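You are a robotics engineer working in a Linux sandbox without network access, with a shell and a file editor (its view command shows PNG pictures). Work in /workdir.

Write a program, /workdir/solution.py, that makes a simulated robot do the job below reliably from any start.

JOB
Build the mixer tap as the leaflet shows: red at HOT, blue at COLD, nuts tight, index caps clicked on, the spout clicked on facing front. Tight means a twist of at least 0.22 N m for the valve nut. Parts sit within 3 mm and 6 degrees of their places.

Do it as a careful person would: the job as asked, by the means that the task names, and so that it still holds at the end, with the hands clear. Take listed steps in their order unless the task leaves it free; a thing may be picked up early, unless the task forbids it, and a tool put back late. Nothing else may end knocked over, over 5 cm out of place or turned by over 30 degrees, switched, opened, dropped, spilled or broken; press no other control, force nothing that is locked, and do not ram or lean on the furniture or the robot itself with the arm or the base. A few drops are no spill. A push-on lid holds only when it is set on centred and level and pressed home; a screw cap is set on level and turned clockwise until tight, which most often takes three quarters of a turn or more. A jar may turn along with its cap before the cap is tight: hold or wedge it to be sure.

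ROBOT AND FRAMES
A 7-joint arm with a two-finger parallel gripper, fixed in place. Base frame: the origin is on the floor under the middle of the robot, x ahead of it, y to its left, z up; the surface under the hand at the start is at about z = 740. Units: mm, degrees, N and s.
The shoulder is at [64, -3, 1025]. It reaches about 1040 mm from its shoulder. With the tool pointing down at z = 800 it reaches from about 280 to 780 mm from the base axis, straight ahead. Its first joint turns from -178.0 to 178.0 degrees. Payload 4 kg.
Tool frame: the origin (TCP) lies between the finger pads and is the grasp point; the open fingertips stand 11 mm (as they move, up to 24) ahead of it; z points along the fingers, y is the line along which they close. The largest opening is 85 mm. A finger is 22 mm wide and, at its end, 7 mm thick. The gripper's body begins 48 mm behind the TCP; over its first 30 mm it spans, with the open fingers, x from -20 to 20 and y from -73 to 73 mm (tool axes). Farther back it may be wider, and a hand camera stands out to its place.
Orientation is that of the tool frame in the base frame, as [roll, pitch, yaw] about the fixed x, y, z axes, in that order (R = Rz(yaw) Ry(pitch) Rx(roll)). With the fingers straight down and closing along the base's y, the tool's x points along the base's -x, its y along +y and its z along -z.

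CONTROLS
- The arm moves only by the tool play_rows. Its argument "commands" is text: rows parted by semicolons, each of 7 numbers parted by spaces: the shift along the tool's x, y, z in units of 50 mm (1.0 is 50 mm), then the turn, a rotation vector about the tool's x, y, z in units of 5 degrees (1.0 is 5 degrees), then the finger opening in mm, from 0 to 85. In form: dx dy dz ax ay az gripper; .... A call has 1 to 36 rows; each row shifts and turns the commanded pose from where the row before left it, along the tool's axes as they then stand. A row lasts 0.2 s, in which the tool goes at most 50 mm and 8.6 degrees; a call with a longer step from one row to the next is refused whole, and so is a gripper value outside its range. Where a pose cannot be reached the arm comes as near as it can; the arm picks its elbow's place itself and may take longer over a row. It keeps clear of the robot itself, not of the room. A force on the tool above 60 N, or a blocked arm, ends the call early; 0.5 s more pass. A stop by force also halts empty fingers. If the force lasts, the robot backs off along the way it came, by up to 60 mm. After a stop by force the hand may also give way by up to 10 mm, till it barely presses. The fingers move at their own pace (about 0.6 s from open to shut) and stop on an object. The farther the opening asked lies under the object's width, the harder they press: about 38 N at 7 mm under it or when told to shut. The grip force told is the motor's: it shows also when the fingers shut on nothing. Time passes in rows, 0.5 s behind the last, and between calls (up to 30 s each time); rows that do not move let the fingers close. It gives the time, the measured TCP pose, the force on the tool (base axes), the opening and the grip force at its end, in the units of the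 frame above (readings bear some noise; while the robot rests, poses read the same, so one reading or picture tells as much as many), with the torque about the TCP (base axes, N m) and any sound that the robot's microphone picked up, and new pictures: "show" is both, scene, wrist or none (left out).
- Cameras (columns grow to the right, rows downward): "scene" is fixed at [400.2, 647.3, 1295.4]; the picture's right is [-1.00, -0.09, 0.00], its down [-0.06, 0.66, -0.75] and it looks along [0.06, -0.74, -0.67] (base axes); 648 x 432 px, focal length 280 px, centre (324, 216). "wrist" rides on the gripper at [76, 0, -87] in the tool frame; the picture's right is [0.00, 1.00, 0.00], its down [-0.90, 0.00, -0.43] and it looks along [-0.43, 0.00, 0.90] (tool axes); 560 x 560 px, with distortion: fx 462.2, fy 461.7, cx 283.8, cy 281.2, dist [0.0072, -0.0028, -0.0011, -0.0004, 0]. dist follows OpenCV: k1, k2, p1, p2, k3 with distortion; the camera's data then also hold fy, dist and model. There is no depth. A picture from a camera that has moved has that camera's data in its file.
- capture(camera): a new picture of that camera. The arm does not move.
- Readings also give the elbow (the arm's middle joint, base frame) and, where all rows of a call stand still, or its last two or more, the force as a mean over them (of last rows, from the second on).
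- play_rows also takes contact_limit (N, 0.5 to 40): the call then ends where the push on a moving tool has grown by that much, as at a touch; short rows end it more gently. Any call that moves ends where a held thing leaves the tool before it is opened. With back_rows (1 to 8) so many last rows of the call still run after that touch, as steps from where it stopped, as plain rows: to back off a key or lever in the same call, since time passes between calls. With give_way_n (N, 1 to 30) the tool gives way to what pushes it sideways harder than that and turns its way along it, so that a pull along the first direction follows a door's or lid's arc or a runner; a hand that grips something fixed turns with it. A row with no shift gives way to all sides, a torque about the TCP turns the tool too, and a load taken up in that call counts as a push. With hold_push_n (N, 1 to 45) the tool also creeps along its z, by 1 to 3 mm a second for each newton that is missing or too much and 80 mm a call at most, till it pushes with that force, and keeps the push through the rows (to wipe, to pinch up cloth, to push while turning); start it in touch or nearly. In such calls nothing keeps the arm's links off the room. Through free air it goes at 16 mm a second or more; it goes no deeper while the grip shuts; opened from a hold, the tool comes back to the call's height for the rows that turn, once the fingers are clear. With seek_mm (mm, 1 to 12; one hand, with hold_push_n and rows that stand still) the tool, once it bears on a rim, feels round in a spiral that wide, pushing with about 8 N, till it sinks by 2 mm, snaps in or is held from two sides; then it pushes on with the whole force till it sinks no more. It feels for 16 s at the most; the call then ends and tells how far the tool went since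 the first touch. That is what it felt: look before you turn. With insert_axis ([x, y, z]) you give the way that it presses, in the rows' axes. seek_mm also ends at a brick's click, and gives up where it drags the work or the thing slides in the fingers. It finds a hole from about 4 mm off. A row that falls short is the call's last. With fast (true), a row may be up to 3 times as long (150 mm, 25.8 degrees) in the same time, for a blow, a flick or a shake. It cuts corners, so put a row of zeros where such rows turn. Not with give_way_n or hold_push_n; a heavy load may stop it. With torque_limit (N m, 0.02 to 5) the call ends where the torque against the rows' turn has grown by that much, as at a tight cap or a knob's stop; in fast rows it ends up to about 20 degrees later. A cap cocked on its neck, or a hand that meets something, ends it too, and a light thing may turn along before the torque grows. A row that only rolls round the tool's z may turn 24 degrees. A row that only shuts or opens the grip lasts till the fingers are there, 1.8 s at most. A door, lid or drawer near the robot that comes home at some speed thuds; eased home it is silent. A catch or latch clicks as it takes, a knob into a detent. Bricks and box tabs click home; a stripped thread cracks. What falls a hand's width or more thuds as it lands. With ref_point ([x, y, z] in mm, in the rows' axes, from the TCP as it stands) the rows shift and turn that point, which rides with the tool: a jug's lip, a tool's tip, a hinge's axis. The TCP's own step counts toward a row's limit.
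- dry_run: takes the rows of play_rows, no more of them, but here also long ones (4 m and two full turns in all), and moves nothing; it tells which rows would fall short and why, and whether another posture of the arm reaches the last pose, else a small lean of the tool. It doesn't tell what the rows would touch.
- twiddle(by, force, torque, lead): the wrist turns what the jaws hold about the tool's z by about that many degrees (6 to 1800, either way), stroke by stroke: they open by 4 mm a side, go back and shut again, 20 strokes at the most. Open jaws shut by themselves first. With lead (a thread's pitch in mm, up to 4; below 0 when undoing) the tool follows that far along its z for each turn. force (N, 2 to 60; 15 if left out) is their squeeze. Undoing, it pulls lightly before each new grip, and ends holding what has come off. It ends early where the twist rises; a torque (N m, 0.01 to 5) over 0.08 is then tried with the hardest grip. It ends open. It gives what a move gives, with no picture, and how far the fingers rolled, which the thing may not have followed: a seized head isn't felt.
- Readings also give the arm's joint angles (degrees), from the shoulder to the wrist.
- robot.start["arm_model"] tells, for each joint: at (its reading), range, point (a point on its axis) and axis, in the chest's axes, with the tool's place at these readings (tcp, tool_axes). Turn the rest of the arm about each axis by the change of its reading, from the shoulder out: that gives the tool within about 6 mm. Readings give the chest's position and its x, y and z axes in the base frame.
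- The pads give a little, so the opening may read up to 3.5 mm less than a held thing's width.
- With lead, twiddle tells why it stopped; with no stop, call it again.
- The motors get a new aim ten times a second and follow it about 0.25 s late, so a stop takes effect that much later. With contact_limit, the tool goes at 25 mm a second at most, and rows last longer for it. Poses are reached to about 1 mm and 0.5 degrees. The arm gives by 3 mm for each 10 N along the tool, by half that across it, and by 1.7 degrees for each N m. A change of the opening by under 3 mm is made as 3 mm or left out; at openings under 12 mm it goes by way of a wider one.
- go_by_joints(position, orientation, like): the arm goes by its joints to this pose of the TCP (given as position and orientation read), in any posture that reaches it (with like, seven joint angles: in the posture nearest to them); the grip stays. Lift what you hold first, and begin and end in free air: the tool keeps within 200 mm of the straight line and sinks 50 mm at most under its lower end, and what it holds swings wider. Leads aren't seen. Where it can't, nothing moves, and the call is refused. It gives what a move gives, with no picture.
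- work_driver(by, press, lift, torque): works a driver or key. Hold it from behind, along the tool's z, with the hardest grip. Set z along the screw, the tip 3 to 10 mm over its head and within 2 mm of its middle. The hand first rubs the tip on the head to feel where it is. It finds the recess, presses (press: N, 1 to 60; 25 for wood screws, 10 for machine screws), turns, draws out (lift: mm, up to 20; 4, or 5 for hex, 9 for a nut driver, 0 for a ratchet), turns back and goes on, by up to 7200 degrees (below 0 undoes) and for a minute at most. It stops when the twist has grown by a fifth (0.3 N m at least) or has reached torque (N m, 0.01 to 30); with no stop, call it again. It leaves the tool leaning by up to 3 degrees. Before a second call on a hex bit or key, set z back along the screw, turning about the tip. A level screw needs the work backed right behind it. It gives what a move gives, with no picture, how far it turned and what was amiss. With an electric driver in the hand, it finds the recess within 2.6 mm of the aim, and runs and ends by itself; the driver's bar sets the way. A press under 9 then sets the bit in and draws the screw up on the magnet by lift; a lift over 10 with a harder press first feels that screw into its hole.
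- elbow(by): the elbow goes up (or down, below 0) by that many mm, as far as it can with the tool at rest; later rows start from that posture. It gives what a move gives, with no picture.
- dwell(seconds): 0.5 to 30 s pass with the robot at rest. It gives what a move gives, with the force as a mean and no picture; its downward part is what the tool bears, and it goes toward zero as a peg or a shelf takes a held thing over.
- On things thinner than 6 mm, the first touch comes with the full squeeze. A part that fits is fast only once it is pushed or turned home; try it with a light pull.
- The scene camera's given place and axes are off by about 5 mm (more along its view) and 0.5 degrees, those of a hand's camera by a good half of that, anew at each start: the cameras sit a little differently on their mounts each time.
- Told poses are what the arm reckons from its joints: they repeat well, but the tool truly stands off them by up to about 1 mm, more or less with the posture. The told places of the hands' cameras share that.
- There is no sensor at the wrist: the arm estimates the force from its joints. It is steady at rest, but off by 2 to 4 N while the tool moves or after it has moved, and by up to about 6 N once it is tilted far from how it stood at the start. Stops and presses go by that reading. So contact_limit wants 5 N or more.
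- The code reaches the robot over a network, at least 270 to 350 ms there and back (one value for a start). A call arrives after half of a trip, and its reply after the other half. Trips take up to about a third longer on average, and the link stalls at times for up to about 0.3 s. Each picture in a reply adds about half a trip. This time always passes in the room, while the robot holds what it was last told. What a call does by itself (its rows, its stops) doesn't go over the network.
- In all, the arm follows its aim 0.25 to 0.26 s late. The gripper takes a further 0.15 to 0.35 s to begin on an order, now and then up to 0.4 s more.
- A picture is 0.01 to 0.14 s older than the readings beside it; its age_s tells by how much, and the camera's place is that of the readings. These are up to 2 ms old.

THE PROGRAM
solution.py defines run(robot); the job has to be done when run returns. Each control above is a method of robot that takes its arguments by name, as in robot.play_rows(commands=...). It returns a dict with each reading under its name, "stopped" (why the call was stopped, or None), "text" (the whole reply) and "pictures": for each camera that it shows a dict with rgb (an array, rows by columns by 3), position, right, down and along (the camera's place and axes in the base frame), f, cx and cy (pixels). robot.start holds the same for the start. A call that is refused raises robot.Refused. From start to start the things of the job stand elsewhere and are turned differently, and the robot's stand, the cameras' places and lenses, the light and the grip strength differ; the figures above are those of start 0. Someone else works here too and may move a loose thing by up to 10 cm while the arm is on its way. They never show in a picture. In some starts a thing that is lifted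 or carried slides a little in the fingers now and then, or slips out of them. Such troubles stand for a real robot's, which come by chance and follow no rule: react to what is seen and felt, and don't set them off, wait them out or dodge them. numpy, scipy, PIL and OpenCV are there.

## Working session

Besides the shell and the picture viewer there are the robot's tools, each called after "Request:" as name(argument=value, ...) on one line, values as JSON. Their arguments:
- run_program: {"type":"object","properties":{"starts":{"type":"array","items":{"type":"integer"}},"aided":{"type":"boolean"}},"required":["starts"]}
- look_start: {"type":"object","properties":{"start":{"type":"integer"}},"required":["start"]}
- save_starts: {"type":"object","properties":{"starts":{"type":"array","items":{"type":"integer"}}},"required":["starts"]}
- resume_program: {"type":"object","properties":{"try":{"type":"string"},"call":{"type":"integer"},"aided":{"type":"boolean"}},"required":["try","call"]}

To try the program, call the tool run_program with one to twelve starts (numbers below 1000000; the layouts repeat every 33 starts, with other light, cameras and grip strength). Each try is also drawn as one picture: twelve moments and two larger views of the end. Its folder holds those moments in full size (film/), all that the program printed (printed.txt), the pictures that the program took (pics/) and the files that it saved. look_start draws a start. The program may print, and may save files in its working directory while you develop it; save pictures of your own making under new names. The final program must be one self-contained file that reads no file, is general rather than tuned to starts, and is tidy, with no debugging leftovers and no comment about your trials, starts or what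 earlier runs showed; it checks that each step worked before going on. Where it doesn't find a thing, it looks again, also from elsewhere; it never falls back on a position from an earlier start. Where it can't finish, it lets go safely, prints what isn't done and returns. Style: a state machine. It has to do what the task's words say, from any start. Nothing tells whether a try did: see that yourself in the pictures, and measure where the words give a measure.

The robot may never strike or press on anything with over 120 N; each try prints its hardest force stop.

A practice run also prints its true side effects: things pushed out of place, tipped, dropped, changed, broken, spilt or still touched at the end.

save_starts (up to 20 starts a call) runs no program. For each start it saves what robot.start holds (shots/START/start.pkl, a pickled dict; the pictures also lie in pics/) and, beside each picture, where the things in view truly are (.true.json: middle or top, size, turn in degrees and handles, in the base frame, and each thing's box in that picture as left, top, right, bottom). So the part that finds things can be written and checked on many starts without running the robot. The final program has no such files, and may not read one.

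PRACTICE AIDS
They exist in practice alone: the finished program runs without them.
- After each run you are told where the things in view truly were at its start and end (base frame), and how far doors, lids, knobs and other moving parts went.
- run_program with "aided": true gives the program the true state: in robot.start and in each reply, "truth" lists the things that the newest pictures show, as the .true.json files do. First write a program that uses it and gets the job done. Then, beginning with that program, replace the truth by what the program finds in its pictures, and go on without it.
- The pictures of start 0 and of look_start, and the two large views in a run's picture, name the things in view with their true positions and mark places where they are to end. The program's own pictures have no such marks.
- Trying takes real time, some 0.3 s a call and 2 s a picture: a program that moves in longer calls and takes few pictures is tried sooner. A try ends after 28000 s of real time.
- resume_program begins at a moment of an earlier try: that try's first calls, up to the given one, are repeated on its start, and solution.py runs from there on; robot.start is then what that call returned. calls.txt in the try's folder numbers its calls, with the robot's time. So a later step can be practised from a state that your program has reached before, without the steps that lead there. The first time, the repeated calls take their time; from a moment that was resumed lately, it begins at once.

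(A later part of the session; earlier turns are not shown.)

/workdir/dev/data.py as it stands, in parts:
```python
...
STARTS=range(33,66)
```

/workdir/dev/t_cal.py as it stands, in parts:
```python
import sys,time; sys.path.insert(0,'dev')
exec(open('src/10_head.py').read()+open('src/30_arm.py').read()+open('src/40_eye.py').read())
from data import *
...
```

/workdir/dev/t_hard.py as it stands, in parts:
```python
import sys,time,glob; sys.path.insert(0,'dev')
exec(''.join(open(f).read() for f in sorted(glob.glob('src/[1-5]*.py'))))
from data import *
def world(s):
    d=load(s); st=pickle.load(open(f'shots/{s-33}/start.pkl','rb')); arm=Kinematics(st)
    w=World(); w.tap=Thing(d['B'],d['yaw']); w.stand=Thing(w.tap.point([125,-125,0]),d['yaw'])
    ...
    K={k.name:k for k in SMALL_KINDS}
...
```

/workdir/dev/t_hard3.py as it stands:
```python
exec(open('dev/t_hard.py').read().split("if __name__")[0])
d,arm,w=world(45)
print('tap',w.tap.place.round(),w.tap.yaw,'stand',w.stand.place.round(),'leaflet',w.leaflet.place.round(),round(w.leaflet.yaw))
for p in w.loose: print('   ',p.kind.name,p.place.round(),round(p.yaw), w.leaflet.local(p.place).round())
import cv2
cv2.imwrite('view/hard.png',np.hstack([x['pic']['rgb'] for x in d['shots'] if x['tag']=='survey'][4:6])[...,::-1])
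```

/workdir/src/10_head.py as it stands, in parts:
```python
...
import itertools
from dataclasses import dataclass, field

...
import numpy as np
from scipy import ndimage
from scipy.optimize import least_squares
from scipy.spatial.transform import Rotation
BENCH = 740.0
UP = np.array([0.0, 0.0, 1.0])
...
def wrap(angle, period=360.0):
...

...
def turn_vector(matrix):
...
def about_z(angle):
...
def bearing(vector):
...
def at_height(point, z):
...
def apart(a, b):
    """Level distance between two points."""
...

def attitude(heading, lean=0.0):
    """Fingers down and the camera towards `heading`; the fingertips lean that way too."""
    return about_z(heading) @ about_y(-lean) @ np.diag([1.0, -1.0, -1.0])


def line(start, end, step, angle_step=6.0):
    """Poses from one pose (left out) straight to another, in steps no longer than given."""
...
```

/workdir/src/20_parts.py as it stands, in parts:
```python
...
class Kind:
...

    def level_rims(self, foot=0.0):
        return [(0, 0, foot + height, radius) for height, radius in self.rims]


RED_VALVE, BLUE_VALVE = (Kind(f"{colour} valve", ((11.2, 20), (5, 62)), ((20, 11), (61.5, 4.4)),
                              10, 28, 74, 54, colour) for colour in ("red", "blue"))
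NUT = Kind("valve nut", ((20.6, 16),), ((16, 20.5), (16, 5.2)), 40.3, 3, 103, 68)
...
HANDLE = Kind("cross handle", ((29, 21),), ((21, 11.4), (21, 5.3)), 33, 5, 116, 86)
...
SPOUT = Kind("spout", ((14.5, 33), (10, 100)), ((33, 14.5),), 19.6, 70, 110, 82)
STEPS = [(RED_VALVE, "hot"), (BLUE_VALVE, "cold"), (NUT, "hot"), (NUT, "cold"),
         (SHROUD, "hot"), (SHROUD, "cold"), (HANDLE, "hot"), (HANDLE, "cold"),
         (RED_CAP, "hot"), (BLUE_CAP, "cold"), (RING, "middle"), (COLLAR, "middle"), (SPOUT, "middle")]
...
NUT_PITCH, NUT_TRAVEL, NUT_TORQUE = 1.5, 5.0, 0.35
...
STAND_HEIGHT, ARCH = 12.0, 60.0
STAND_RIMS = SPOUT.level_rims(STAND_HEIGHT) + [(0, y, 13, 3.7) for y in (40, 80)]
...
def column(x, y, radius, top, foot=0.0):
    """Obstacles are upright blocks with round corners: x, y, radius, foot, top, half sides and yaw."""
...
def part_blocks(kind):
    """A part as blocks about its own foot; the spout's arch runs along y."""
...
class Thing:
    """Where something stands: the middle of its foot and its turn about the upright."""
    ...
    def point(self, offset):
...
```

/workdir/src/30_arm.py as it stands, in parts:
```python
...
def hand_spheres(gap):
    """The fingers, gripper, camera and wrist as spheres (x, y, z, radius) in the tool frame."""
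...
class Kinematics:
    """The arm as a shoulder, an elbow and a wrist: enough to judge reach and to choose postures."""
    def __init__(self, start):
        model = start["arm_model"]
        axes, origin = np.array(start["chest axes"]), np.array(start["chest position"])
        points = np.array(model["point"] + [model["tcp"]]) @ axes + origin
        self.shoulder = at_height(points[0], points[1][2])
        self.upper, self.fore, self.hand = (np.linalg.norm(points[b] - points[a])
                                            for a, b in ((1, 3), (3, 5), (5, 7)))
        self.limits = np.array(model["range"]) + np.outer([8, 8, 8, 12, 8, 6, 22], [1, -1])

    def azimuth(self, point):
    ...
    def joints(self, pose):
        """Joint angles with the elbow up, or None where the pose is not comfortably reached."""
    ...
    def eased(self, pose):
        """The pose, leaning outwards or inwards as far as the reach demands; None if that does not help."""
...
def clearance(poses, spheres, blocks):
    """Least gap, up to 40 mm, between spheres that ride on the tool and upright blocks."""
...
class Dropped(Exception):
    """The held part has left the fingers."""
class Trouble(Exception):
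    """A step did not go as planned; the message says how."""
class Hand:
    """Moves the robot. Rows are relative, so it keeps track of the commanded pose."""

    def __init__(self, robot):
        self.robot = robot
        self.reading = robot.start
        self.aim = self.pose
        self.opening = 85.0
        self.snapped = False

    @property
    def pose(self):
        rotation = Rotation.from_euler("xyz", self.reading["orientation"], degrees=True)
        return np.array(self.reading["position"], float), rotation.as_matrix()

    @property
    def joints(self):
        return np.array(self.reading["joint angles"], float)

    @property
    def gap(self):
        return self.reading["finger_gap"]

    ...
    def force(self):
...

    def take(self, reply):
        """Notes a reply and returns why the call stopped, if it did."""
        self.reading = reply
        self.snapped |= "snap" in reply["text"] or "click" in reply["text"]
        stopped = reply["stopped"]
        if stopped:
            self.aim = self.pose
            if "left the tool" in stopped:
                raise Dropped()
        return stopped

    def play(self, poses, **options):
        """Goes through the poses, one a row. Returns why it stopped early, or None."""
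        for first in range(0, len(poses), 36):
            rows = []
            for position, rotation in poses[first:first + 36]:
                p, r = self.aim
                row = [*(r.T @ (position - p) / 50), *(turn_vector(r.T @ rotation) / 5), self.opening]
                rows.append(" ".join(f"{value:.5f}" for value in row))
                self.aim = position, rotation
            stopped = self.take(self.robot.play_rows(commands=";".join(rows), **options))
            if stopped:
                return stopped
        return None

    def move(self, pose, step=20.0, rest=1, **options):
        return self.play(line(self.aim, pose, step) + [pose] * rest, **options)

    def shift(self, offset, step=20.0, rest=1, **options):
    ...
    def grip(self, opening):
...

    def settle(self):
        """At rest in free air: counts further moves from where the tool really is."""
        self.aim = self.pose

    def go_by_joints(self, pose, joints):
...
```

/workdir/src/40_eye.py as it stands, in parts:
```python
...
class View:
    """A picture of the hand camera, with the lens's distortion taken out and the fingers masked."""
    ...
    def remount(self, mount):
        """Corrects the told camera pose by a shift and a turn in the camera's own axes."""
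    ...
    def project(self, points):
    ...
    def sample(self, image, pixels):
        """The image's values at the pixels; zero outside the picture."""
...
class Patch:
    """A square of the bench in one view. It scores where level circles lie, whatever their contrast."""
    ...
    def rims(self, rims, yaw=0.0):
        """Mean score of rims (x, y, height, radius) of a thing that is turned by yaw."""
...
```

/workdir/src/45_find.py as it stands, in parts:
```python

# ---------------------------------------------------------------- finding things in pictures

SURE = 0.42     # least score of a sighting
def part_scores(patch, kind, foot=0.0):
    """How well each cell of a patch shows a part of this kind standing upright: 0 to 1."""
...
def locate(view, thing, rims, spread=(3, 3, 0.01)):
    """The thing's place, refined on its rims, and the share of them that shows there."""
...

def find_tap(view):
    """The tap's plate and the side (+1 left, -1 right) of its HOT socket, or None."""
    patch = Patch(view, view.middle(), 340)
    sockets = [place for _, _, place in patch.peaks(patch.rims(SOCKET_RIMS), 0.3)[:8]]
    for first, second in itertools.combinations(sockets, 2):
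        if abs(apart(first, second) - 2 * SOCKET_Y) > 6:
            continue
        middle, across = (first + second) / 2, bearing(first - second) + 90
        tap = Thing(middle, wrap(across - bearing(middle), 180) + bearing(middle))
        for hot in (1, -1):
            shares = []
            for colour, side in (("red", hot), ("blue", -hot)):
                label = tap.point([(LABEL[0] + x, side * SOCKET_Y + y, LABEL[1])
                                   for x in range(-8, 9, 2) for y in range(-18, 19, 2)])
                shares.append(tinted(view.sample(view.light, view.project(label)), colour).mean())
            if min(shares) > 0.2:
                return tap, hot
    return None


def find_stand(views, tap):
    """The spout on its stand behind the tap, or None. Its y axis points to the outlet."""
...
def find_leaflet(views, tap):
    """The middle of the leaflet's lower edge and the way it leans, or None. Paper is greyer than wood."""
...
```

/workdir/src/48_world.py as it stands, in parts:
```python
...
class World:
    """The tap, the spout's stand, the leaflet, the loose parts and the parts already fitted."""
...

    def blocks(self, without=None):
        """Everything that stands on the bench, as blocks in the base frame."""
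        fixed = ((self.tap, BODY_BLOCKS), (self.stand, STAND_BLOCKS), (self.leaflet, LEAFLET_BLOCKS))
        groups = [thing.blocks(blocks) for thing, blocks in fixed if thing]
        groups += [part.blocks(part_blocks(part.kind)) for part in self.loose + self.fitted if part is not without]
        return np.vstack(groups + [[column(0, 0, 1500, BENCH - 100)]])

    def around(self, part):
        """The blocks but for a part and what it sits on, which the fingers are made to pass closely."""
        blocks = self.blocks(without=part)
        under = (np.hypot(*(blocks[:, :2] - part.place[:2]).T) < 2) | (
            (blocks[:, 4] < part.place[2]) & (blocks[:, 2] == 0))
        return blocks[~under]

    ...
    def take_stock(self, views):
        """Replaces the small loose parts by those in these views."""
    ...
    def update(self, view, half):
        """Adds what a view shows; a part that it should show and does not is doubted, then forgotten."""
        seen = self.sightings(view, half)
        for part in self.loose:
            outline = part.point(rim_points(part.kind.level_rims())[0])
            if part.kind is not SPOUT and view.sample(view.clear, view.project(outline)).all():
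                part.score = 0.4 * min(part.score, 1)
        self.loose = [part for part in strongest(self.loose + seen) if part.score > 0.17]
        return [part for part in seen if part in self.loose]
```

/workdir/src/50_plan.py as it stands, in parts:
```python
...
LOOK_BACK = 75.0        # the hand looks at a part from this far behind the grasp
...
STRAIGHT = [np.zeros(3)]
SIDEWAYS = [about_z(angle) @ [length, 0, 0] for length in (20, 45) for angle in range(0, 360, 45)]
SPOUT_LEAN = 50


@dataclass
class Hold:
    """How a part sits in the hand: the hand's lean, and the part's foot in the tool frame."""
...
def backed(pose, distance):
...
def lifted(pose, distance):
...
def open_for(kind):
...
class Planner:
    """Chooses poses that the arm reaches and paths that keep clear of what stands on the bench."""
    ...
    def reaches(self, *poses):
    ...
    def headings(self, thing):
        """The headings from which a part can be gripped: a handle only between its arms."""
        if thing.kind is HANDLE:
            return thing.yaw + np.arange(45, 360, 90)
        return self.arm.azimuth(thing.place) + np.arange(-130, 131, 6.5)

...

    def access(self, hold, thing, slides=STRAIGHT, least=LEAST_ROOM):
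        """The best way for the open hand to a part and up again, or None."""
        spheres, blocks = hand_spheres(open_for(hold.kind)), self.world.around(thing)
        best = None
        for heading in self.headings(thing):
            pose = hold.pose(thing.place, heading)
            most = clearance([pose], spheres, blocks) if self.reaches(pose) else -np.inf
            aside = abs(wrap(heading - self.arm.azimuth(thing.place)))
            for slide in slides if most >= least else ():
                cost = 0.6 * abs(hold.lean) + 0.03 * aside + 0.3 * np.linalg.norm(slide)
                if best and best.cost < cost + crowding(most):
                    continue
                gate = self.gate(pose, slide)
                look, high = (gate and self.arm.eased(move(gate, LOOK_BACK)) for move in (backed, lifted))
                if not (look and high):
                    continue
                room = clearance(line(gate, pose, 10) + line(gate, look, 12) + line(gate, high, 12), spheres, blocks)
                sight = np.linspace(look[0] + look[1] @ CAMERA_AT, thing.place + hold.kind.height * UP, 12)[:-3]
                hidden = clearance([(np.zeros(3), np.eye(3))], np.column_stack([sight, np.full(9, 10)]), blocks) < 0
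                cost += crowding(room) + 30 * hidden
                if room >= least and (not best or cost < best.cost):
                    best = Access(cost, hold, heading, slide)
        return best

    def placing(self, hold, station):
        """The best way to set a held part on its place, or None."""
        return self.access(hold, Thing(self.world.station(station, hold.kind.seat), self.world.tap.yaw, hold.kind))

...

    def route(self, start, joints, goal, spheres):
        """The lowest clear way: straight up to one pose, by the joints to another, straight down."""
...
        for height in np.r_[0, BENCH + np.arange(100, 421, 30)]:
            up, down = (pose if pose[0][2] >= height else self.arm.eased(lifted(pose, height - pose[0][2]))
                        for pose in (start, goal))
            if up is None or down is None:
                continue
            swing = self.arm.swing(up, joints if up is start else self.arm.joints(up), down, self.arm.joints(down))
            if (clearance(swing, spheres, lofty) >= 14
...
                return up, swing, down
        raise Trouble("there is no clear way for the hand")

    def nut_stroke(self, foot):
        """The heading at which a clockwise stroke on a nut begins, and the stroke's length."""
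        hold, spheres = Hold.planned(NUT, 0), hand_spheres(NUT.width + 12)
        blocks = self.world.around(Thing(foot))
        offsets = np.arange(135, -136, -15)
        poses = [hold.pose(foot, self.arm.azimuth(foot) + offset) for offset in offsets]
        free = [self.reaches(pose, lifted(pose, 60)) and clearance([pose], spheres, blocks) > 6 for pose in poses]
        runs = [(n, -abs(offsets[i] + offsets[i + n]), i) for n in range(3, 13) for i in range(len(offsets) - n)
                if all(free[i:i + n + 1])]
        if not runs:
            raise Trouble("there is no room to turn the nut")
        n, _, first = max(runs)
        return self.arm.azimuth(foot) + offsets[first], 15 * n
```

View /workdir/view/hard.png

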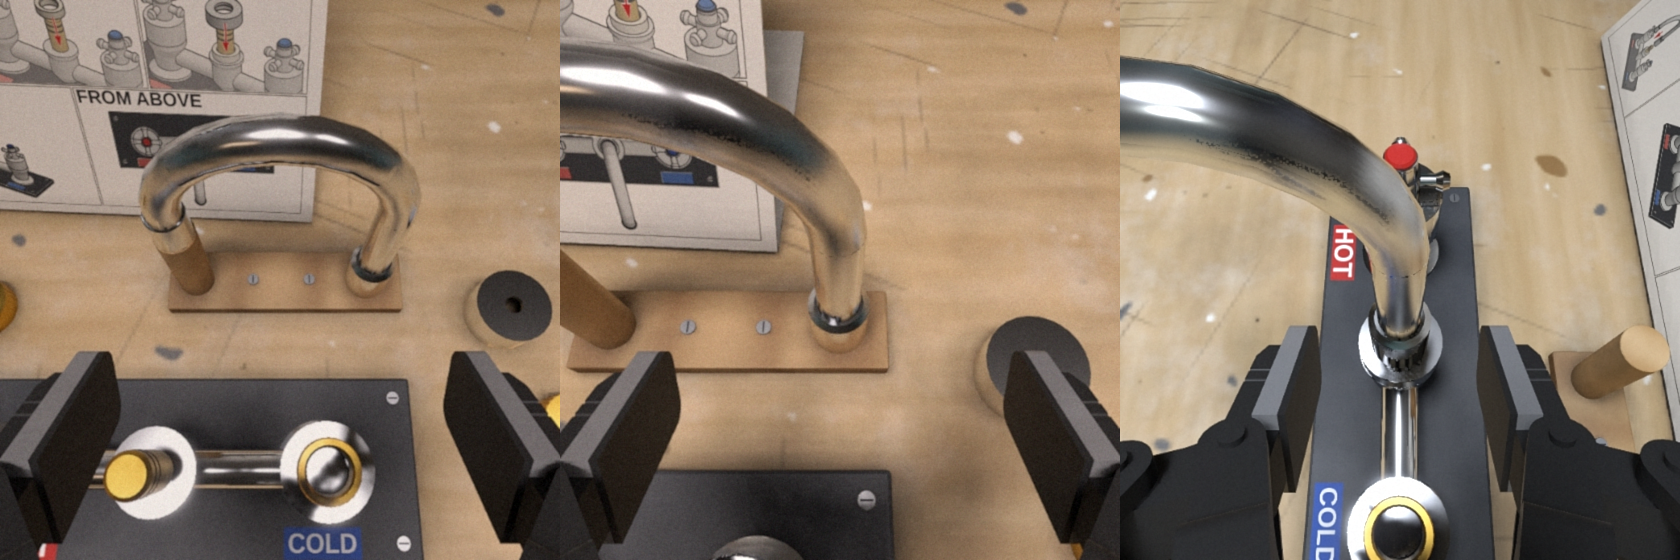

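```bash
cd /workdir; python - <<'EOF'
p='src/30_arm.py'; s=open(p).read()
a=s.index('    def take(self'); b=s.index('    def move(self')
s=s[:a]+'''    def take(self, reply):
        """Notes a reply and returns why the call stopped, if it did."""
        self.reading = reply
        self.snapped |= any(word in reply["text"].partition("heard")[2] for word in ("snap", "click"))
        stopped = reply["stopped"]
        if stopped:
            self.aim = self.pose
            if "left the tool" in stopped:
                raise Dropped("it slipped out of the fingers")
        return stopped

    def play(self, poses, **options):
        """Goes through the poses, one a row. Returns why it stopped early, or None."""
        for first in range(0, len(poses), 36):
            path, rows = [self.aim] + poses[first:first + 36], []
            for (p, r), (position, rotation) in zip(path, path[1:]):
                row = [*(r.T @ (position - p) / 50), *(turn_vector(r.T @ rotation) / 5), self.opening]
                rows.append(" ".join(f"{value:.5f}" for value in row))
            self.aim = path[-1]
            stopped = self.take(self.robot.play_rows(commands=";".join(rows), **options))
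            if stopped and "on the row's line" in stopped:
                self.aim = min((pose for a, b in zip(path, path[1:]) for pose in line(a, b, 0.2)),
                               key=lambda pose: np.linalg.norm(pose[0] - self.pose[0]))
            if stopped:
                return stopped
        return None

'''+s[b:]
open(p,'w').write(s)

p='src/48_world.py'; s=open(p).read()
s=s.replace('''        blocks = self.blocks(without=part)
        under =''','''        blocks = np.vstack([self.blocks(without=part), part.blocks(part_blocks(part.kind))])
        under =''')
s=s.replace('''        """The blocks but for a part and what it sits on, which the fingers are made to pass closely."""''','''        """The blocks but for those on a part's axis and under it, which the fingers are made to pass closely."""''')
s=s.replace('''            if part.kind is not SPOUT and view.sample(view.clear, view.project(outline)).all():''',
'''            if (part.kind is not SPOUT and apart(part.place, view.middle()) < 0.6 * half
                    and view.sample(view.clear, view.project(outline)).all()):''')
s=s.replace('''    def blocks(self, without''','''    def seated(self, kind, name):
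        """A part as it is to end on the tap. The spout's outlet then points to the front."""
        return Thing(self.station(name, kind.seat), self.tap.yaw + 90, kind)

    def blocks(self, without''')
open(p,'w').write(s)

p='src/50_plan.py'; s=open(p).read()
s=s.replace("SPOUT_LEAN = 50\n","")
s=s.replace("Thing(self.world.station(station, hold.kind.seat), self.world.tap.yaw, hold.kind))","self.world.seated(hold.kind, station))")
s=s.replace("self.world.around(Thing(foot))","self.world.around(Thing(foot, 0, NUT))")
s=s.replace('''        """The headings from which a part can be gripped: a handle only between its arms."""
''','''        """The headings from which a part can be gripped: a handle between its arms, the spout across its arch."""
        if thing.kind is SPOUT:
            return [thing.yaw]
''')
s=s.replace('''    def access(self, hold''','''    def ends(self, access, place):
        """The poses on a way in: where the hand looks from, its gate, and where it grips."""
        pose = access.hold.pose(place, access.heading)
        gate = self.gate(pose, access.slide) or pose
        return self.arm.eased(backed(gate, LOOK_BACK)), gate, pose

    def access(self, hold''')
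a=s.index('    def route('); b=s.index('    def nut_stroke')
s=s[:a]+'''    def route(self, start, joints, goal, spheres, straight=False):
        """The lowest clear way: straight up to one pose, across to another, straight down.

        The way across is that of the joints, or a straight one. Its poses are returned.
        """
        blocks = self.world.blocks()
        lofty = np.vstack([blocks, column(0, 0, 1500, BENCH + RED_VALVE.height)])
        least = min(3, clearance([start, goal], spheres, blocks) - 1)
        for height in np.r_[0, BENCH + np.arange(100, 421, 15)]:
            up, down = (pose if pose[0][2] >= height else self.arm.eased(lifted(pose, height - pose[0][2]))
                        for pose in (start, goal))
            if up is None or down is None:
                continue
            if straight:
                across = [up] + line(up, down, 6, 2.5)
            else:
                across = self.arm.swing(up, joints if up is start else self.arm.joints(up),
                                        down, self.arm.joints(down))
            if (clearance(across, spheres, lofty) >= 14
                    and clearance(line(start, up, 12) + line(down, goal, 12), spheres, blocks) >= least):
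                return across
        raise Trouble("there is no clear way for the hand")

'''+s[b:]
open(p,'w').write(s)
EOF
cat > src/60_job.py <<'EOF'


# ---------------------------------------------------------------- the job

TOUCH = 10.0            # N at which a part that is being fitted has met something
BUMP = 14.0             # N at which the moving hand has met something
MOST_PUSH = 32.0        # N on a part that has to click
MOST_SETBACKS = 8       # in one step
SURVEY_HEIGHT = 450.0
SURVEY_SPOTS = [(-130, y) for y in (330, 110, -110, -330)] + [(150, y) for y in (-330, -110, 110, 330)]
# Poses from which the camera is calibrated on the tap: x, y, height, heading and lean in the plate's frame.
CALIBRATION_POSES = [(-60, 0, 190, 0, 40), (0, 0, 210, 0, 0), (0, 0, 210, 95, 0), (0, 90, 160, 90, 0),
                     (0, 0, 210, -95, 0), (0, -90, 160, -90, 0)]


class Job:
    """The state machine. Each state is a method that returns the next state, or None at the end."""

    def __init__(self, robot):
        self.robot = robot
        self.hand, self.arm, self.world = Hand(robot), Kinematics(robot.start), World()
        self.planner = Planner(self.arm, self.world)
        self.mount = np.zeros(6)
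        self.views = []
        self.todo = list(STEPS)
        self.setbacks = 0
        self.part = None        # the part of the present step, where it last stood
        self.access = None      # the hand's way to it
        self.hold = None        # how it sits in the hand, while it does

    @property
    def kind(self):
        return self.todo[0][0]

    @property
    def station(self):
        return self.todo[0][1]

    def run(self):
        state = self.seek_tap
        while state:
            try:
                state = state()
            except (Dropped, Trouble, self.robot.Refused) as problem:
                state = self.setback(problem)
        for kind, station in self.todo:
            print(f"Not done: {kind.name} ({station})")

    def setback(self, problem):
        """Chooses the state in which to go on after something went wrong."""
        print(f"{self.kind.name} ({self.station}): {problem}" if self.todo else problem)
        self.setbacks += 1
        if self.setbacks > MOST_SETBACKS + 3:
            return None
        if isinstance(problem, Dropped):
            self.part.place, self.hold = at_height(self.hand.pose[0], BENCH), None
        return self.put_back if self.hold else self.withdraw

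    # ------------------------------------------------------------ moving and looking

    def guarded(self, pose, step=10.0, rest=1):
        if self.hand.move(pose, step, rest, contact_limit=BUMP):
            raise Trouble("the hand met something")

    def travel(self, goal):
        """Goes to a pose over whatever stands on the bench."""
        hand, upright = self.hand, bool(self.hold) and self.hold.kind is SPOUT
        if goal is None:
            raise Trouble("the place is out of reach")
        spheres = np.vstack([hand_spheres(hand.gap)] + ([self.hold.spheres()] if self.hold else []))
        across = self.planner.route(hand.aim, hand.joints, goal, spheres, upright)
        if apart3(across[0], hand.aim) > 1:
            hand.move(across[0], 12)
        if hand.play(across[1:]) if upright else hand.swing(across, self.arm.joints(across[-1])):
            raise Trouble("the arm was stopped on its way")
        if apart3(hand.aim, goal) > 1:
            self.guarded(goal, rest=2)

    def look(self, pose=None):
        if pose is not None:
            self.travel(pose)
        picture = self.robot.capture(camera="wrist")["pictures"]["wrist"]
        return View(picture, self.hand.pose, self.hand.gap, self.mount)

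    def look_down(self, spots, height=SURVEY_HEIGHT, slant=0.0):
        """Views of these spots on the bench, as far as the arm reaches."""
        self.hand.grip(85)
        poses = [self.planner.view(spot, height, slant) for spot in spots]
        return [self.look(pose) for pose in poses if pose]

    def foot(self):
        """Where the held part's foot is."""
        position, rotation = self.hand.pose
        return position + rotation @ self.hold.foot

    # ------------------------------------------------------------ states: getting to know the bench

    def seek_tap(self):
        """Sweeps over the bench, first towards the robot's front, till the tap shows."""
        start = self.arm.azimuth(self.robot.start["position"])
        for radius, swing in itertools.product((520, 680), (0, -30, -60, 30, -90, 60, -120, 90)):
            spot = self.arm.shoulder + about_z(start + swing * np.copysign(1, start)) @ [radius, 0, 0]
            found = [find_tap(view) for view in self.look_down([at_height(spot, BENCH)])]
            if any(found):
                self.world.tap, self.world.hot_side = found[0]
                return self.survey
        print("The tap was not found.")
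        return None

    def survey(self):
        """Photographs the bench round the tap and finds the tall things in the arm's way."""
        world = self.world
        self.views = self.look_down(world.tap.point([(x, y, 0) for x, y in SURVEY_SPOTS]))
        world.leaflet = find_leaflet(self.views, world.tap)
        for spot in ((125, -60, 0), (125, 60, 0), (125, -180, 0), (125, 180, 0)):
            world.stand = world.stand or find_stand(self.look_down([world.tap.point(spot)], 420, 20), world.tap)
        if not world.stand:
            raise Trouble("the spout's stand was not found")
        world.loose = [Thing(world.stand.point([0, 0, STAND_HEIGHT]), world.stand.yaw, SPOUT, 1.0)]
        return self.calibrate

    def calibrate(self):
        """Measures the tap and the camera's mount from all round, then lists the loose parts."""
        world = self.world
        poses = [(world.tap.point(pose[:3]), attitude(world.tap.yaw + pose[3], pose[4])) for pose in CALIBRATION_POSES]
        views = [self.look(pose) for pose in poses if self.planner.reaches(pose)]
        mount, tap, share = calibrate(views + self.views[1:3], world.tap)
        if share < 0.5:
            raise Trouble("the tap does not match its pictures")
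        self.mount, world.tap = mount, tap
        for view in self.views:
            view.remount(mount)
        world.take_stock(self.views)
        self.views = []
        return self.choose

    # ------------------------------------------------------------ states: one part

    def choose(self):
        """Chooses the part for the present step, and how to grip it."""
        ways = [(self.planner.grasp(part, self.station), part) for part in self.world.loose if part.kind is self.kind]
        ways = [(access, part) for access, part in ways if access]
        if not ways:
            return self.search
        self.access, self.part = min(ways, key=lambda way: way[0].cost - 30 * min(way[1].score, SURE))
        return self.approach

    def search(self):
        """Looks for a part that is not where it was: first nearby, then all over the bench."""
        world = self.world
        if self.part:
            for slant in (10, 25):
                for view in self.look_down([at_height(self.part.place, BENCH)], 380, slant):
                    if any(part.kind is self.kind for part in world.update(view, 260)):
                        self.part = None
                        return self.choose
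        shift = about_z(100 * self.setbacks) @ [35, 0, 0]
        world.take_stock(self.look_down(world.tap.point([(x, y, 0) for x, y in SURVEY_SPOTS]) + shift))
        if not any(self.planner.grasp(part, self.station) for part in world.loose if part.kind is self.kind):
            raise Trouble("it is nowhere in reach")
        return self.choose

    def approach(self):
        """Goes to the part and measures its place from close by."""
        self.hand.grip(open_for(self.kind))
        view = self.look(self.planner.ends(self.access, self.part.place)[0])
        if self.kind is SPOUT:
            stand, share = locate(view, self.world.stand, STAND_RIMS)
            self.part.place = stand + STAND_HEIGHT * UP
            return self.grasp
        seen = [part for part in self.world.update(view, 150)
                if part.kind is self.kind and apart(part.place, self.part.place) < 8]
        if not seen:
            raise Trouble("it is not where it was seen")
        self.part = seen[0]
        self.part.place = locate(view, self.part, self.kind.level_rims())[0]
        if self.kind is HANDLE:
            self.access.heading += wrap(self.part.yaw + 45 - self.access.heading, 90)
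        return self.grasp

    def grasp(self):
        hand, planned = self.hand, self.access.hold
        _, gate, pose = self.planner.ends(self.access, self.part.place)
        self.guarded(backed(gate, 0.6 * LOOK_BACK))
        self.guarded(gate)
        if self.access.slide.any():
            self.guarded(pose)
        hand.grip(0)
        if abs(hand.gap - self.kind.width) > 2.5:
            raise Trouble(f"the fingers closed to {hand.gap:.0f} mm, not on it")
        position, rotation = hand.pose
        foot = planned.foot if self.kind is HANDLE else rotation.T @ (self.part.place - position) * [1, 0, 1]
        self.hold = Hold(self.kind, planned.lean, foot)
        self.world.loose = [part for part in self.world.loose if part is not self.part]
        hand.move(gate, 6, 0)
        hand.move(self.arm.eased(lifted(gate, 45)), 8)
        return self.carry

    def carry(self):
        """Brings the part over its place on the tap."""
        self.access = self.planner.placing(self.hold, self.station)
        if not self.access:
            raise Trouble("its place is out of reach")
        above = self.world.station(self.station, self.world.top(self.station) + 16)
        self.travel(self.hold.pose(above, self.access.heading))
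        return self.fit

    def fit(self):
        """Lowers the part till it rests; where it sticks at the rim, the hand feels for the way in."""
        hand, kind = self.hand, self.kind
        hand.snapped = False
        bottom = self.hold.pose(self.world.station(self.station, kind.seat - 10), self.access.heading)
        for _ in range(3):
            hand.shift((bottom[0] - hand.aim[0]) * UP, 2, 0, contact_limit=TOUCH)
            if hand.snapped or self.foot()[2] - BENCH < kind.entry - 4:
                return self.press if kind.clicks else self.release
            hand.seek()
        raise Trouble("it does not go on")

    def press(self):
        """Pushes a cap or the spout down till it clicks."""
        hand = self.hand
        for _ in range(9):
            if hand.snapped:
                return self.release
            hand.shift(-3 * UP, 1.5)
            if hand.force[2] > MOST_PUSH:
                break
        raise Trouble("it does not click")

    def release(self):
        hand = self.hand
        hand.unload()
        hand.grip(open_for(self.kind))
        self.hold = None
        hand.move(self.arm.eased(backed(hand.aim, LOOK_BACK)), 10, 2)
        return self.check

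    def check(self):
        """Measures how high the part sits on the tap."""
        world, kind = self.world, self.kind
        self.part = world.seated(kind, self.station)
        world.fitted.append(self.part)
        height = self.measure()
        if height is None:
            world.fitted.pop()
            raise Trouble("it is not on the tap")
        if kind is NUT:
            return self.tighten
        return self.advance

    def measure(self):
        """The height of the part's foot over the bench, or None if it does not show on its place."""
        kind, part = self.kind, self.part
        if kind is not SPOUT and self.access.hold.lean:
            self.access = self.planner.access(Hold.planned(kind, 0), part) or self.access
            self.travel(self.planner.ends(self.access, part.place)[0])
        return foot_height(self.look(), part)

    def tighten(self):
        """Turns the nut down stroke by stroke, till two strokes in a row end at the tight twist."""
        hand, hold = self.hand, Hold.planned(NUT, 0)
        first, length = self.planner.nut_stroke(self.part.place)

        def pose(turned, heading):
            return hold.pose(self.part.place - min(NUT_PITCH * turned / 360, NUT_TRAVEL) * UP, heading)

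        self.travel(lifted(pose(0, first), 60))
        self.guarded(pose(0, first))
        turned, stops = 0.0, 0
        while stops < 2:
            hand.grip(0)
            if abs(hand.gap - NUT.width) > 2.5 or turned > 2500:
                raise Trouble("it does not screw down")
            stopped = hand.play([pose(turned + angle, first - angle) for angle in range(15, length + 1, 15)],
                                torque_limit=NUT_TORQUE)
            stroke = wrap(first - length / 2 - bearing(hand.aim[1][:, 0])) + length / 2
            turned += stroke
            stops = 0 if not stopped else stops + 1 if stroke < 45 else 1
            hand.grip(NUT.width + 12)
            if stops < 2:
                hand.play([pose(turned, first - angle) for angle in np.linspace(stroke, 0, int(stroke / 20) + 2)[1:]])
        hand.move(lifted(hand.aim, LOOK_BACK), 10, 2)
        height = foot_height(self.look(), self.part)
        return self.advance

    def advance(self):
        self.todo.pop(0)
        self.setbacks, self.part = 0, None
        return self.choose if self.todo else self.finish

    # ------------------------------------------------------------ states: setbacks and the end

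    def put_back(self):
        """Sets the held part down where it came from."""
        hand, hold = self.hand, self.hold
        hand.move(self.arm.eased(lifted(hand.pose, max(BENCH + 132 - self.foot()[2], 0))), 8)
        access = self.planner.access(hold, self.part, STRAIGHT + SIDEWAYS)
        if access:
            _, gate, pose = self.planner.ends(access, self.part.place)
            self.travel(self.arm.eased(lifted(gate, 45)))
            hand.play(line(hand.aim, gate, 2) + line(gate, lifted(pose, -8), 2), contact_limit=TOUCH)
            hand.unload()
        self.hold = None
        self.world.loose.append(self.part)
        return self.withdraw

    def withdraw(self):
        """Opens the hand and backs it off, to try the step anew or to give up."""
        hand = self.hand
        hand.grip(max(hand.gap, open_for(self.kind)) if self.todo else hand.gap)
        if hand.pose[0][2] < BENCH + 200:
            hand.move(self.arm.eased(backed(hand.aim, 50)) or backed(hand.aim, 50), 10)
        if self.setbacks > MOST_SETBACKS or not self.todo:
            return self.finish
        if not self.world.tap:
            return self.seek_tap
        return self.survey if self.views else self.search if self.part else self.choose

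    def finish(self):
        """Leaves the hand well clear of the tap."""
        if self.world.tap:
            self.travel(self.planner.view(self.world.tap.place, SURVEY_HEIGHT, 15))
        return None


def run(robot):
    Job(robot).run()
EOF
python - <<'EOF'
p='/workdir/src/30_arm.py'; s=open(p).read()
a=s.index('    def settle(self')
s=s[:a]+'''    def unload(self):
        """Takes the push off what the hand rests on."""
        self.shift((self.pose[0] - self.aim[0]) * UP, 4)

    def seek(self):
        """Feels round on a rim till the held part sinks."""
        down = -self.aim[1].T @ UP
        self.play([self.aim] * 2, hold_push_n=10, seek_mm=5, insert_axis=down.tolist())
        self.aim = self.pose

    def swing(self, poses, joints):
        """Goes by the joints along these poses; in halves where they bow out too far for one call."""
        points = np.array([position for position, _ in poses])
        chord = np.linspace(points[0], points[-1], len(points))
        if len(poses) > 4 and (np.linalg.norm(points - chord, axis=1).max() > 140
                               or points[:, 2].min() < chord[:, 2].min() - 35):
            half = len(poses) // 2
            middle = self.joints + (joints - self.joints) * half / (len(poses) - 1)
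            return self.swing(poses[:half + 1], middle) or self.swing(poses[half:], joints)
        angles = Rotation.from_matrix(poses[-1][1]).as_euler("xyz", degrees=True)
        try:
            reply = self.robot.go_by_joints(position=points[-1].tolist(), orientation=angles.tolist(),
                                            like=joints.tolist())
        except self.robot.Refused:
            return self.play([pose for a, b in zip(poses, poses[1:]) for pose in line(a, b, 30)] + poses[-1:])
        self.aim = poses[-1]
        return self.take(reply)
'''
open(p,'w').write(s)
p='/workdir/src/10_head.py'; s=open(p).read()
s=s.replace('''def attitude(''','''def apart3(a, b):
    """Distance between the positions of two poses."""
    return float(np.linalg.norm(a[0] - b[0]))


def attitude(''').replace("from scipy import ndimage\n","").replace("dataclass, field","dataclass").rstrip('\n')+'\n'
open(p,'w').write(s)
p='/workdir/src/20_parts.py'; s=open(p).read()
s=s.replace('''    def level_rims(''','''    @property
    def clicks(self):
        return self.name.endswith(("cap", "spout"))

    def level_rims(''').lstrip('\n')
open(p,'w').write('\n\n'+s)
p='/workdir/src/48_world.py'; s=open(p).read()
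s=s.replace('''    def around(''','''    def top(self, name):
        """How high a station reaches with what is fitted on it."""
        return max(top for x, y, _, _, top, *_ in self.blocks() if apart((x, y), self.station(name)) < 2) - BENCH

    def around(''')
open(p,'w').write(s)
p='/workdir/src/45_find.py'; s=open(p).read()
s=s.replace('''def find_tap(''','''def foot_height(view, part):
    """How high over the bench a part's foot is on its axis, or None if it does not show there."""
    kind, patch = part.kind, Patch(view, part.place, 34)
    feet = np.arange(kind.seat - 7, kind.entry + 8, 1.5)
    scores = [(patch.rims(kind.level_rims(foot)) if kind is SPOUT else part_scores(patch, kind, foot))[34, 34]
              for foot in feet]
    if max(scores) < 0.3:
        return None
    rough = Thing(at_height(part.place, BENCH + feet[np.argmax(scores)]))
    return locate(view, rough, kind.level_rims(), (0.3, 0.3, 3))[0][2] - BENCH


def find_tap(''')
open(p,'w').write(s)
EOF
cat > dev/hooks.py <<'EOF'


# ---- development only: logging
import pickle, sys, time, traceback
LOG = open('log.txt', 'w'); SHOTS = []; DEV = dict(extra=True, state='')
def dlog(*a):
    print(*a, file=LOG); LOG.flush()
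def r1(x): return np.round(np.asarray(x, float), 1).tolist()
class Spy:
    def __init__(s, robot):
        s.r = robot; s.start = robot.start; s.Refused = robot.Refused; s.n = 0; s.job = None; s.T = {}
    def __getattr__(s, name):
        def call(**k):
            try: r = getattr(s.r, name)(**k)
            except s.r.Refused as e:
                dlog('REFUSED', name, e); raise
            s.n += 1
            if name == 'capture':
                j = s.job; pic = r['pictures'][k['camera']]
                SHOTS.append(dict(n=s.n, state=DEV['state'], step=13 - len(j.todo), pic={a: (cv2.imencode('.jpg', b, [1, 98])[1] if a == 'rgb' else b) for a, b in pic.items()}, cam=k['camera'], pose=j.hand.pose, gap=j.hand.gap, mount=j.mount, tap=j.world.tap and (j.world.tap.place, j.world.tap.yaw), truth=r.get('truth'), hold=j.hold and (j.hold.lean, j.hold.foot)))
                s.truth = r.get('truth') or []
                for t in s.truth:
                    old = s.T.setdefault(t['name'], [])
                    if not any(np.linalg.norm(np.subtract(o['centre'], t['centre'])) < 1.5 and abs(o['tilt'] - t['tilt']) < 3 for o in old):
                        if len(j.todo) < 13 or DEV['state'] not in ('seek_tap', 'survey', 'calibrate'): dlog('      TRUE', t['name'], t['centre'], 'yaw', t['yaw'], 'tilt', t['tilt'], t['foot_top_z'])
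                        old.append(t)
                dlog('   #%d capture %d' % (s.n, len(SHOTS) - 1))
            else:
                extra = [l for l in r['text'].split('\n') if not l.startswith(('time', 'position', 'orientation', 'ft_force', 'wrist_torque', 'finger_gap', 'grasp_force', 'joint', 'elbow', 'chest', 'mean force'))]
                dlog('   #%d %s t%.0f' % (s.n, name[:4], r['time']), {a: b for a, b in k.items() if a not in ('commands', 'like', 'position', 'orientation')} or '', 'aim', r1(s.job.hand.aim[0]) if name == 'play_rows' else r1(k.get('position', 0)), 'at', r['position'], r['orientation'], 'F', r['ft_force'], 'T', r['wrist_torque'], 'g', r['finger_gap'], 'q3 %.0f' % r['joint angles'][2], ' | '.join(extra)[:300].replace("the force on the tool changed by as much as was asked; the commanded pose now lies on the row's line, as far along as the tool got", 'TOUCH'))
            return r
        return call
def spy_state(name):
    f = getattr(Job, name)
    def g(self, *a):
        DEV['state'] = name
        dlog(name.upper(), self.todo[0][0].name + ' ' + self.todo[0][1] if self.todo else '', *a, *(['part', r1(self.part.place), 'yaw %.0f' % self.part.yaw, 'lean', self.access.hold.lean, 'head %.0f' % self.access.heading] if name in ('approach', 'grasp') else []))
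        if DEV['extra'] and name in ('carry', 'fit'):
            self.hand.play([self.hand.aim] * 1); self.robot.capture(camera='wrist')
            t = min([t for t in self.robot.truth if t['name'].endswith(self.kind.name)], key=lambda t: apart(t['centre'], self.foot()), default=None)
            if t and self.kind is not SPOUT:
                R = about_z(bearing(self.hand.pose[1][:, 0]))
                dlog('   INHAND', name, self.kind.name, r1((np.array(t['centre']) - self.foot() - UP * t['size'][2] / 2) @ R), 'tilt', t['tilt'], 'gap', self.hand.gap)
        if name == 'calibrate' or name == 'choose' and len(self.todo) == 13: dlog('   tap', r1(self.world.tap.place), round(self.world.tap.yaw, 2), r1(self.mount), [(p.kind.name, r1(p.place[:2]), round(p.score, 2)) for p in self.world.loose])
        return f(self, *a)
    setattr(Job, name, g)
for _n in [n for n, f in list(vars(Job).items()) if callable(f) and n not in ('__init__', 'run', 'guarded', 'travel', 'look', 'look_down', 'foot', 'measure')]: spy_state(_n)
_fh = foot_height
def foot_height(view, part):
    h = _fh(view, part); dlog('   HEIGHT', part.kind.name, h and round(h - part.kind.seat, 1)); return h
def run(robot):
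    spy = Spy(robot); job = spy.job = Job(spy); DEV['extra'] = 'truth' in robot.start; t0 = time.time()
    try: job.run()
    except Exception: traceback.print_exc(file=LOG); print('CRASH', traceback.format_exc()[-300:])
    finally:
        LOG.flush(); pickle.dump(SHOTS, open('shots.pkl', 'wb')); print('calls', spy.n, 'sim', job.hand.reading['time'], 'real', round(time.time() - t0))
EOF
cat > dev/build.sh <<'EOF'
#!/bin/bash
cd /workdir
if [ "$1" = final ]; then cat src/[1-6]*.py > solution.py; else cat src/[1-6]*.py dev/hooks.py > solution.py; fi
python -m py_compile solution.py && python -m pyflakes solution.py 2>/dev/null; wc -l solution.py
EOF
chmod +x dev/build.sh; dev/build.sh
cat >> dev/t_hard3.py <<'EOF'
EOF
cat > dev/t_sp.py <<'EOF'
exec(open('dev/t_hard.py').read().split("if __name__")[0])
for s in STARTS:
    d,arm,w=world(s); P=Planner(arm,w); sp=w.loose[-1]; w.loose=[sp]
    w.fitted=[w.seated(k,n) for k,n in STEPS[:-1]]
    g=P.grasp(sp,'middle'); print(s,g and (g.hold.lean,round(g.cost),g.slide, round(P.placing(g.hold,'middle').cost)),end='; ')
EOF
python dev/t_sp.py
```

```text
1366 solution.py
33 None; 34 None; 35 None; 36 None; 37 None; 38 None; 39 None; 40 None; 41 None; 42 None; 43 None; 44 None; 45 None; 46 None; 47 None; 48 None; 49 None; 50 None; 51 None; 52 None; 53 None; 54 None; 55 None; 56 None; 57 None; 58 None; 59 None; 60 None; 61 None; 62 None; 63 None; 64 None; 65 None; 
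```

```bash
cd /workdir; python - <<'EOF'
p='/workdir/src/48_world.py'; s=open(p).read()
s=s.replace("blocks = np.vstack([self.blocks(without=part), part.blocks(part_blocks(part.kind))])","blocks = self.blocks(without=part)")
s=s.replace('''"""The blocks but for those on a part's axis and under it, which the fingers are made to pass closely."""''','''"""The blocks but for a part and what it sits on, which the fingers are made to pass closely."""''')
open(p,'w').write(s)
p='/workdir/src/50_plan.py'; s=open(p).read()
s=s.replace('''        best = None
        for heading in self.headings(thing):''','''        arch = thing.blocks(part_blocks(SPOUT)[3:]) if thing.kind is SPOUT else None
        best = None
        for heading in self.headings(thing):''')
s=s.replace('''                sight = np.linspace(''','''                if arch is not None:
                    room = min(room, clearance(line(look, pose, 10), spheres, arch))
                sight = np.linspace(''')
open(p,'w').write(s)
EOF
cat >> dev/t_sp.py <<'EOF'
print()
for lean in (30,35,40,45,50,55):
    h=Hold.planned(SPOUT,lean); pose=h.pose(sp.place,sp.yaw); S=hand_spheres(open_for(SPOUT))
    print(lean,clearance(line(backed(pose,75),pose,10),S,sp.blocks(part_blocks(SPOUT)[3:])),clearance(line(backed(pose,75),pose,10),S,w.around(sp)))
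EOF
python dev/t_sp.py
```

```text
33 (40, 51, array([0., 0., 0.]), 53); 34 (40, 51, array([0., 0., 0.]), 53); 35 (40, 51, array([0., 0., 0.]), 53); 36 (40, 51, array([0., 0., 0.]), 53); 37 (40, 51, array([0., 0., 0.]), 53); 38 (40, 51, array([0., 0., 0.]), 53); 39 (40, 51, array([0., 0., 0.]), 53); 40 (40, 51, array([0., 0., 0.]), 53); 41 (40, 51, array([0., 0., 0.]), 53); 42 (40, 51, array([0., 0., 0.]), 53); 43 (40, 51, array([0., 0., 0.]), 53); 44 (40, 51, array([0., 0., 0.]), 53); 45 (40, 51, array([0., 0., 0.]), 53); 46 (40, 51, array([0., 0., 0.]), 53); 47 (40, 51, array([0., 0., 0.]), 53); 48 (40, 51, array([0., 0., 0.]), 53); 49 (40, 51, array([0., 0., 0.]), 53); 50 (40, 51, array([0., 0., 0.]), 53); 51 (40, 51, array([0., 0., 0.]), 53); 52 (40, 51, array([0., 0., 0.]), 53); 53 (40, 50, array([0., 0., 0.]), 53); 54 (40, 51, array([0., 0., 0.]), 53); 55 (40, 51, array([0., 0., 0.]), 53); 56 (40, 51, array([0., 0., 0.]), 53); 57 (40, 51, array([0., 0., 0.]), 53); 58 (40, 51, array([0., 0., 0.]), 53); 59 (40, 51, array([0., 0., 0.]), 53); 60 (40, 51, array([0., 0., 0.]), 53); 61 (40, 51, array([0., 0., 0.]), 53); 62 (40, 51, array([0., 0., 0.]), 53); 63 (40, 51, array([0., 0., 0.]), 53); 64 (40, 51, array([0., 0., 0.]), 53); 65 (40, 51, array([0., 0., 0.]), 53); 
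30 2.692003859902975 27.701274785330142
35 7.670684913423123 19.6234797581575
40 11.380529988975788 11.802319442222643
45 13.567091339687838 4.675625807542307
50 15.768170315213187 -1.466297854510671
55 17.944565584389462 -7.443831666816662
```

```bash
cd /workdir; dev/build.sh
```

```text
1369 solution.py
```

Request:
run_program(starts=[66], aided=true)

```text
start 66: the program ran to its end; ended at 719 s after 354 calls; force stops 0; side effects: none; picture: runs/019_start66/film.png
truly, at the start (base frame, mm): red valve middle [458.0, 119.0, 771.0], turned -128.0 degrees; valve shroud middle [424.0, 226.0, 753.0], turned 11.0 degrees; cross handle middle [429.0, 372.0, 750.0], turned 91.0 degrees; blue valve middle [471.0, -58.0, 771.0], turned -66.0 degrees; valve shroud middle [702.0, -152.0, 753.0], turned 119.0 degrees; cross handle middle [531.0, -302.0, 750.0], turned -68.0 degrees; bearing ring middle [502.0, 372.0, 744.0], turned 25.0 degrees; spout collar middle [677.0, -292.0, 747.0], turned 158.0 degrees; valve nut middle [706.0, 217.0, 748.0], turned -81.0 degrees; red index cap middle [593.0, 324.0, 747.0], turned 133.0 degrees; valve nut middle [625.0, -183.0, 748.0], turned -113.0 degrees; blue index cap middle [534.0, -125.0, 747.0], turned -47.0 degrees; swan neck spout middle [725.0, 4.0, 838.0], turned 180.0 degrees
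truly, at the end (base frame, mm): red valve middle [599.0, 160.0, 825.0], turned -129.0 degrees; valve shroud middle [424.0, 226.0, 753.0], turned 11.0 degrees; cross handle middle [429.0, 372.0, 750.0], turned 91.0 degrees; blue valve middle [600.0, -20.0, 825.0], turned -60.0 degrees; valve shroud middle [702.0, -152.0, 753.0], turned 119.0 degrees; cross handle middle [531.0, -302.0, 750.0], turned -68.0 degrees; bearing ring middle [502.0, 372.0, 744.0], turned 25.0 degrees; spout collar middle [677.0, -292.0, 747.0], turned 158.0 degrees; valve nut middle [600.0, 160.0, 811.0], turned -108.0 degrees; red index cap middle [593.0, 324.0, 747.0], turned 133.0 degrees; valve nut middle [600.0, 160.0, 827.0], turned -77.0 degrees; blue index cap middle [534.0, -125.0, 747.0], turned -47.0 degrees; swan neck spout middle [725.0, 4.0, 838.0], turned 180.0 degrees
valve nut (hot): the fingers closed to 0 mm, not on it
valve nut (hot): row 1 steps farther than a row can; nothing moved
valve nut (cold): it is nowhere in reach
valve nut (cold): it is nowhere in reach
valve nut (cold): it is nowhere in reach
valve nut (cold): it is nowhere in reach
valve nut (cold): it is nowhere in reach
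valve nut (cold): it is nowhere in reach
valve nut (cold): it is nowhere in reach
valve nut (cold): it is nowhere in reach
valve nut (cold): it is nowhere in reach
Not done: valve nut (cold)
Not done: valve shroud (hot)
Not done: valve shroud (cold)
Not done: cross handle (hot)
Not done: cross handle (cold)
Not done: red index cap (hot)
Not done: blue index cap (cold)
Not done: bearing ring (middle)
Not done: spout collar (middle)
Not done: spout (middle)
calls 353 sim 719.1 real 415
```

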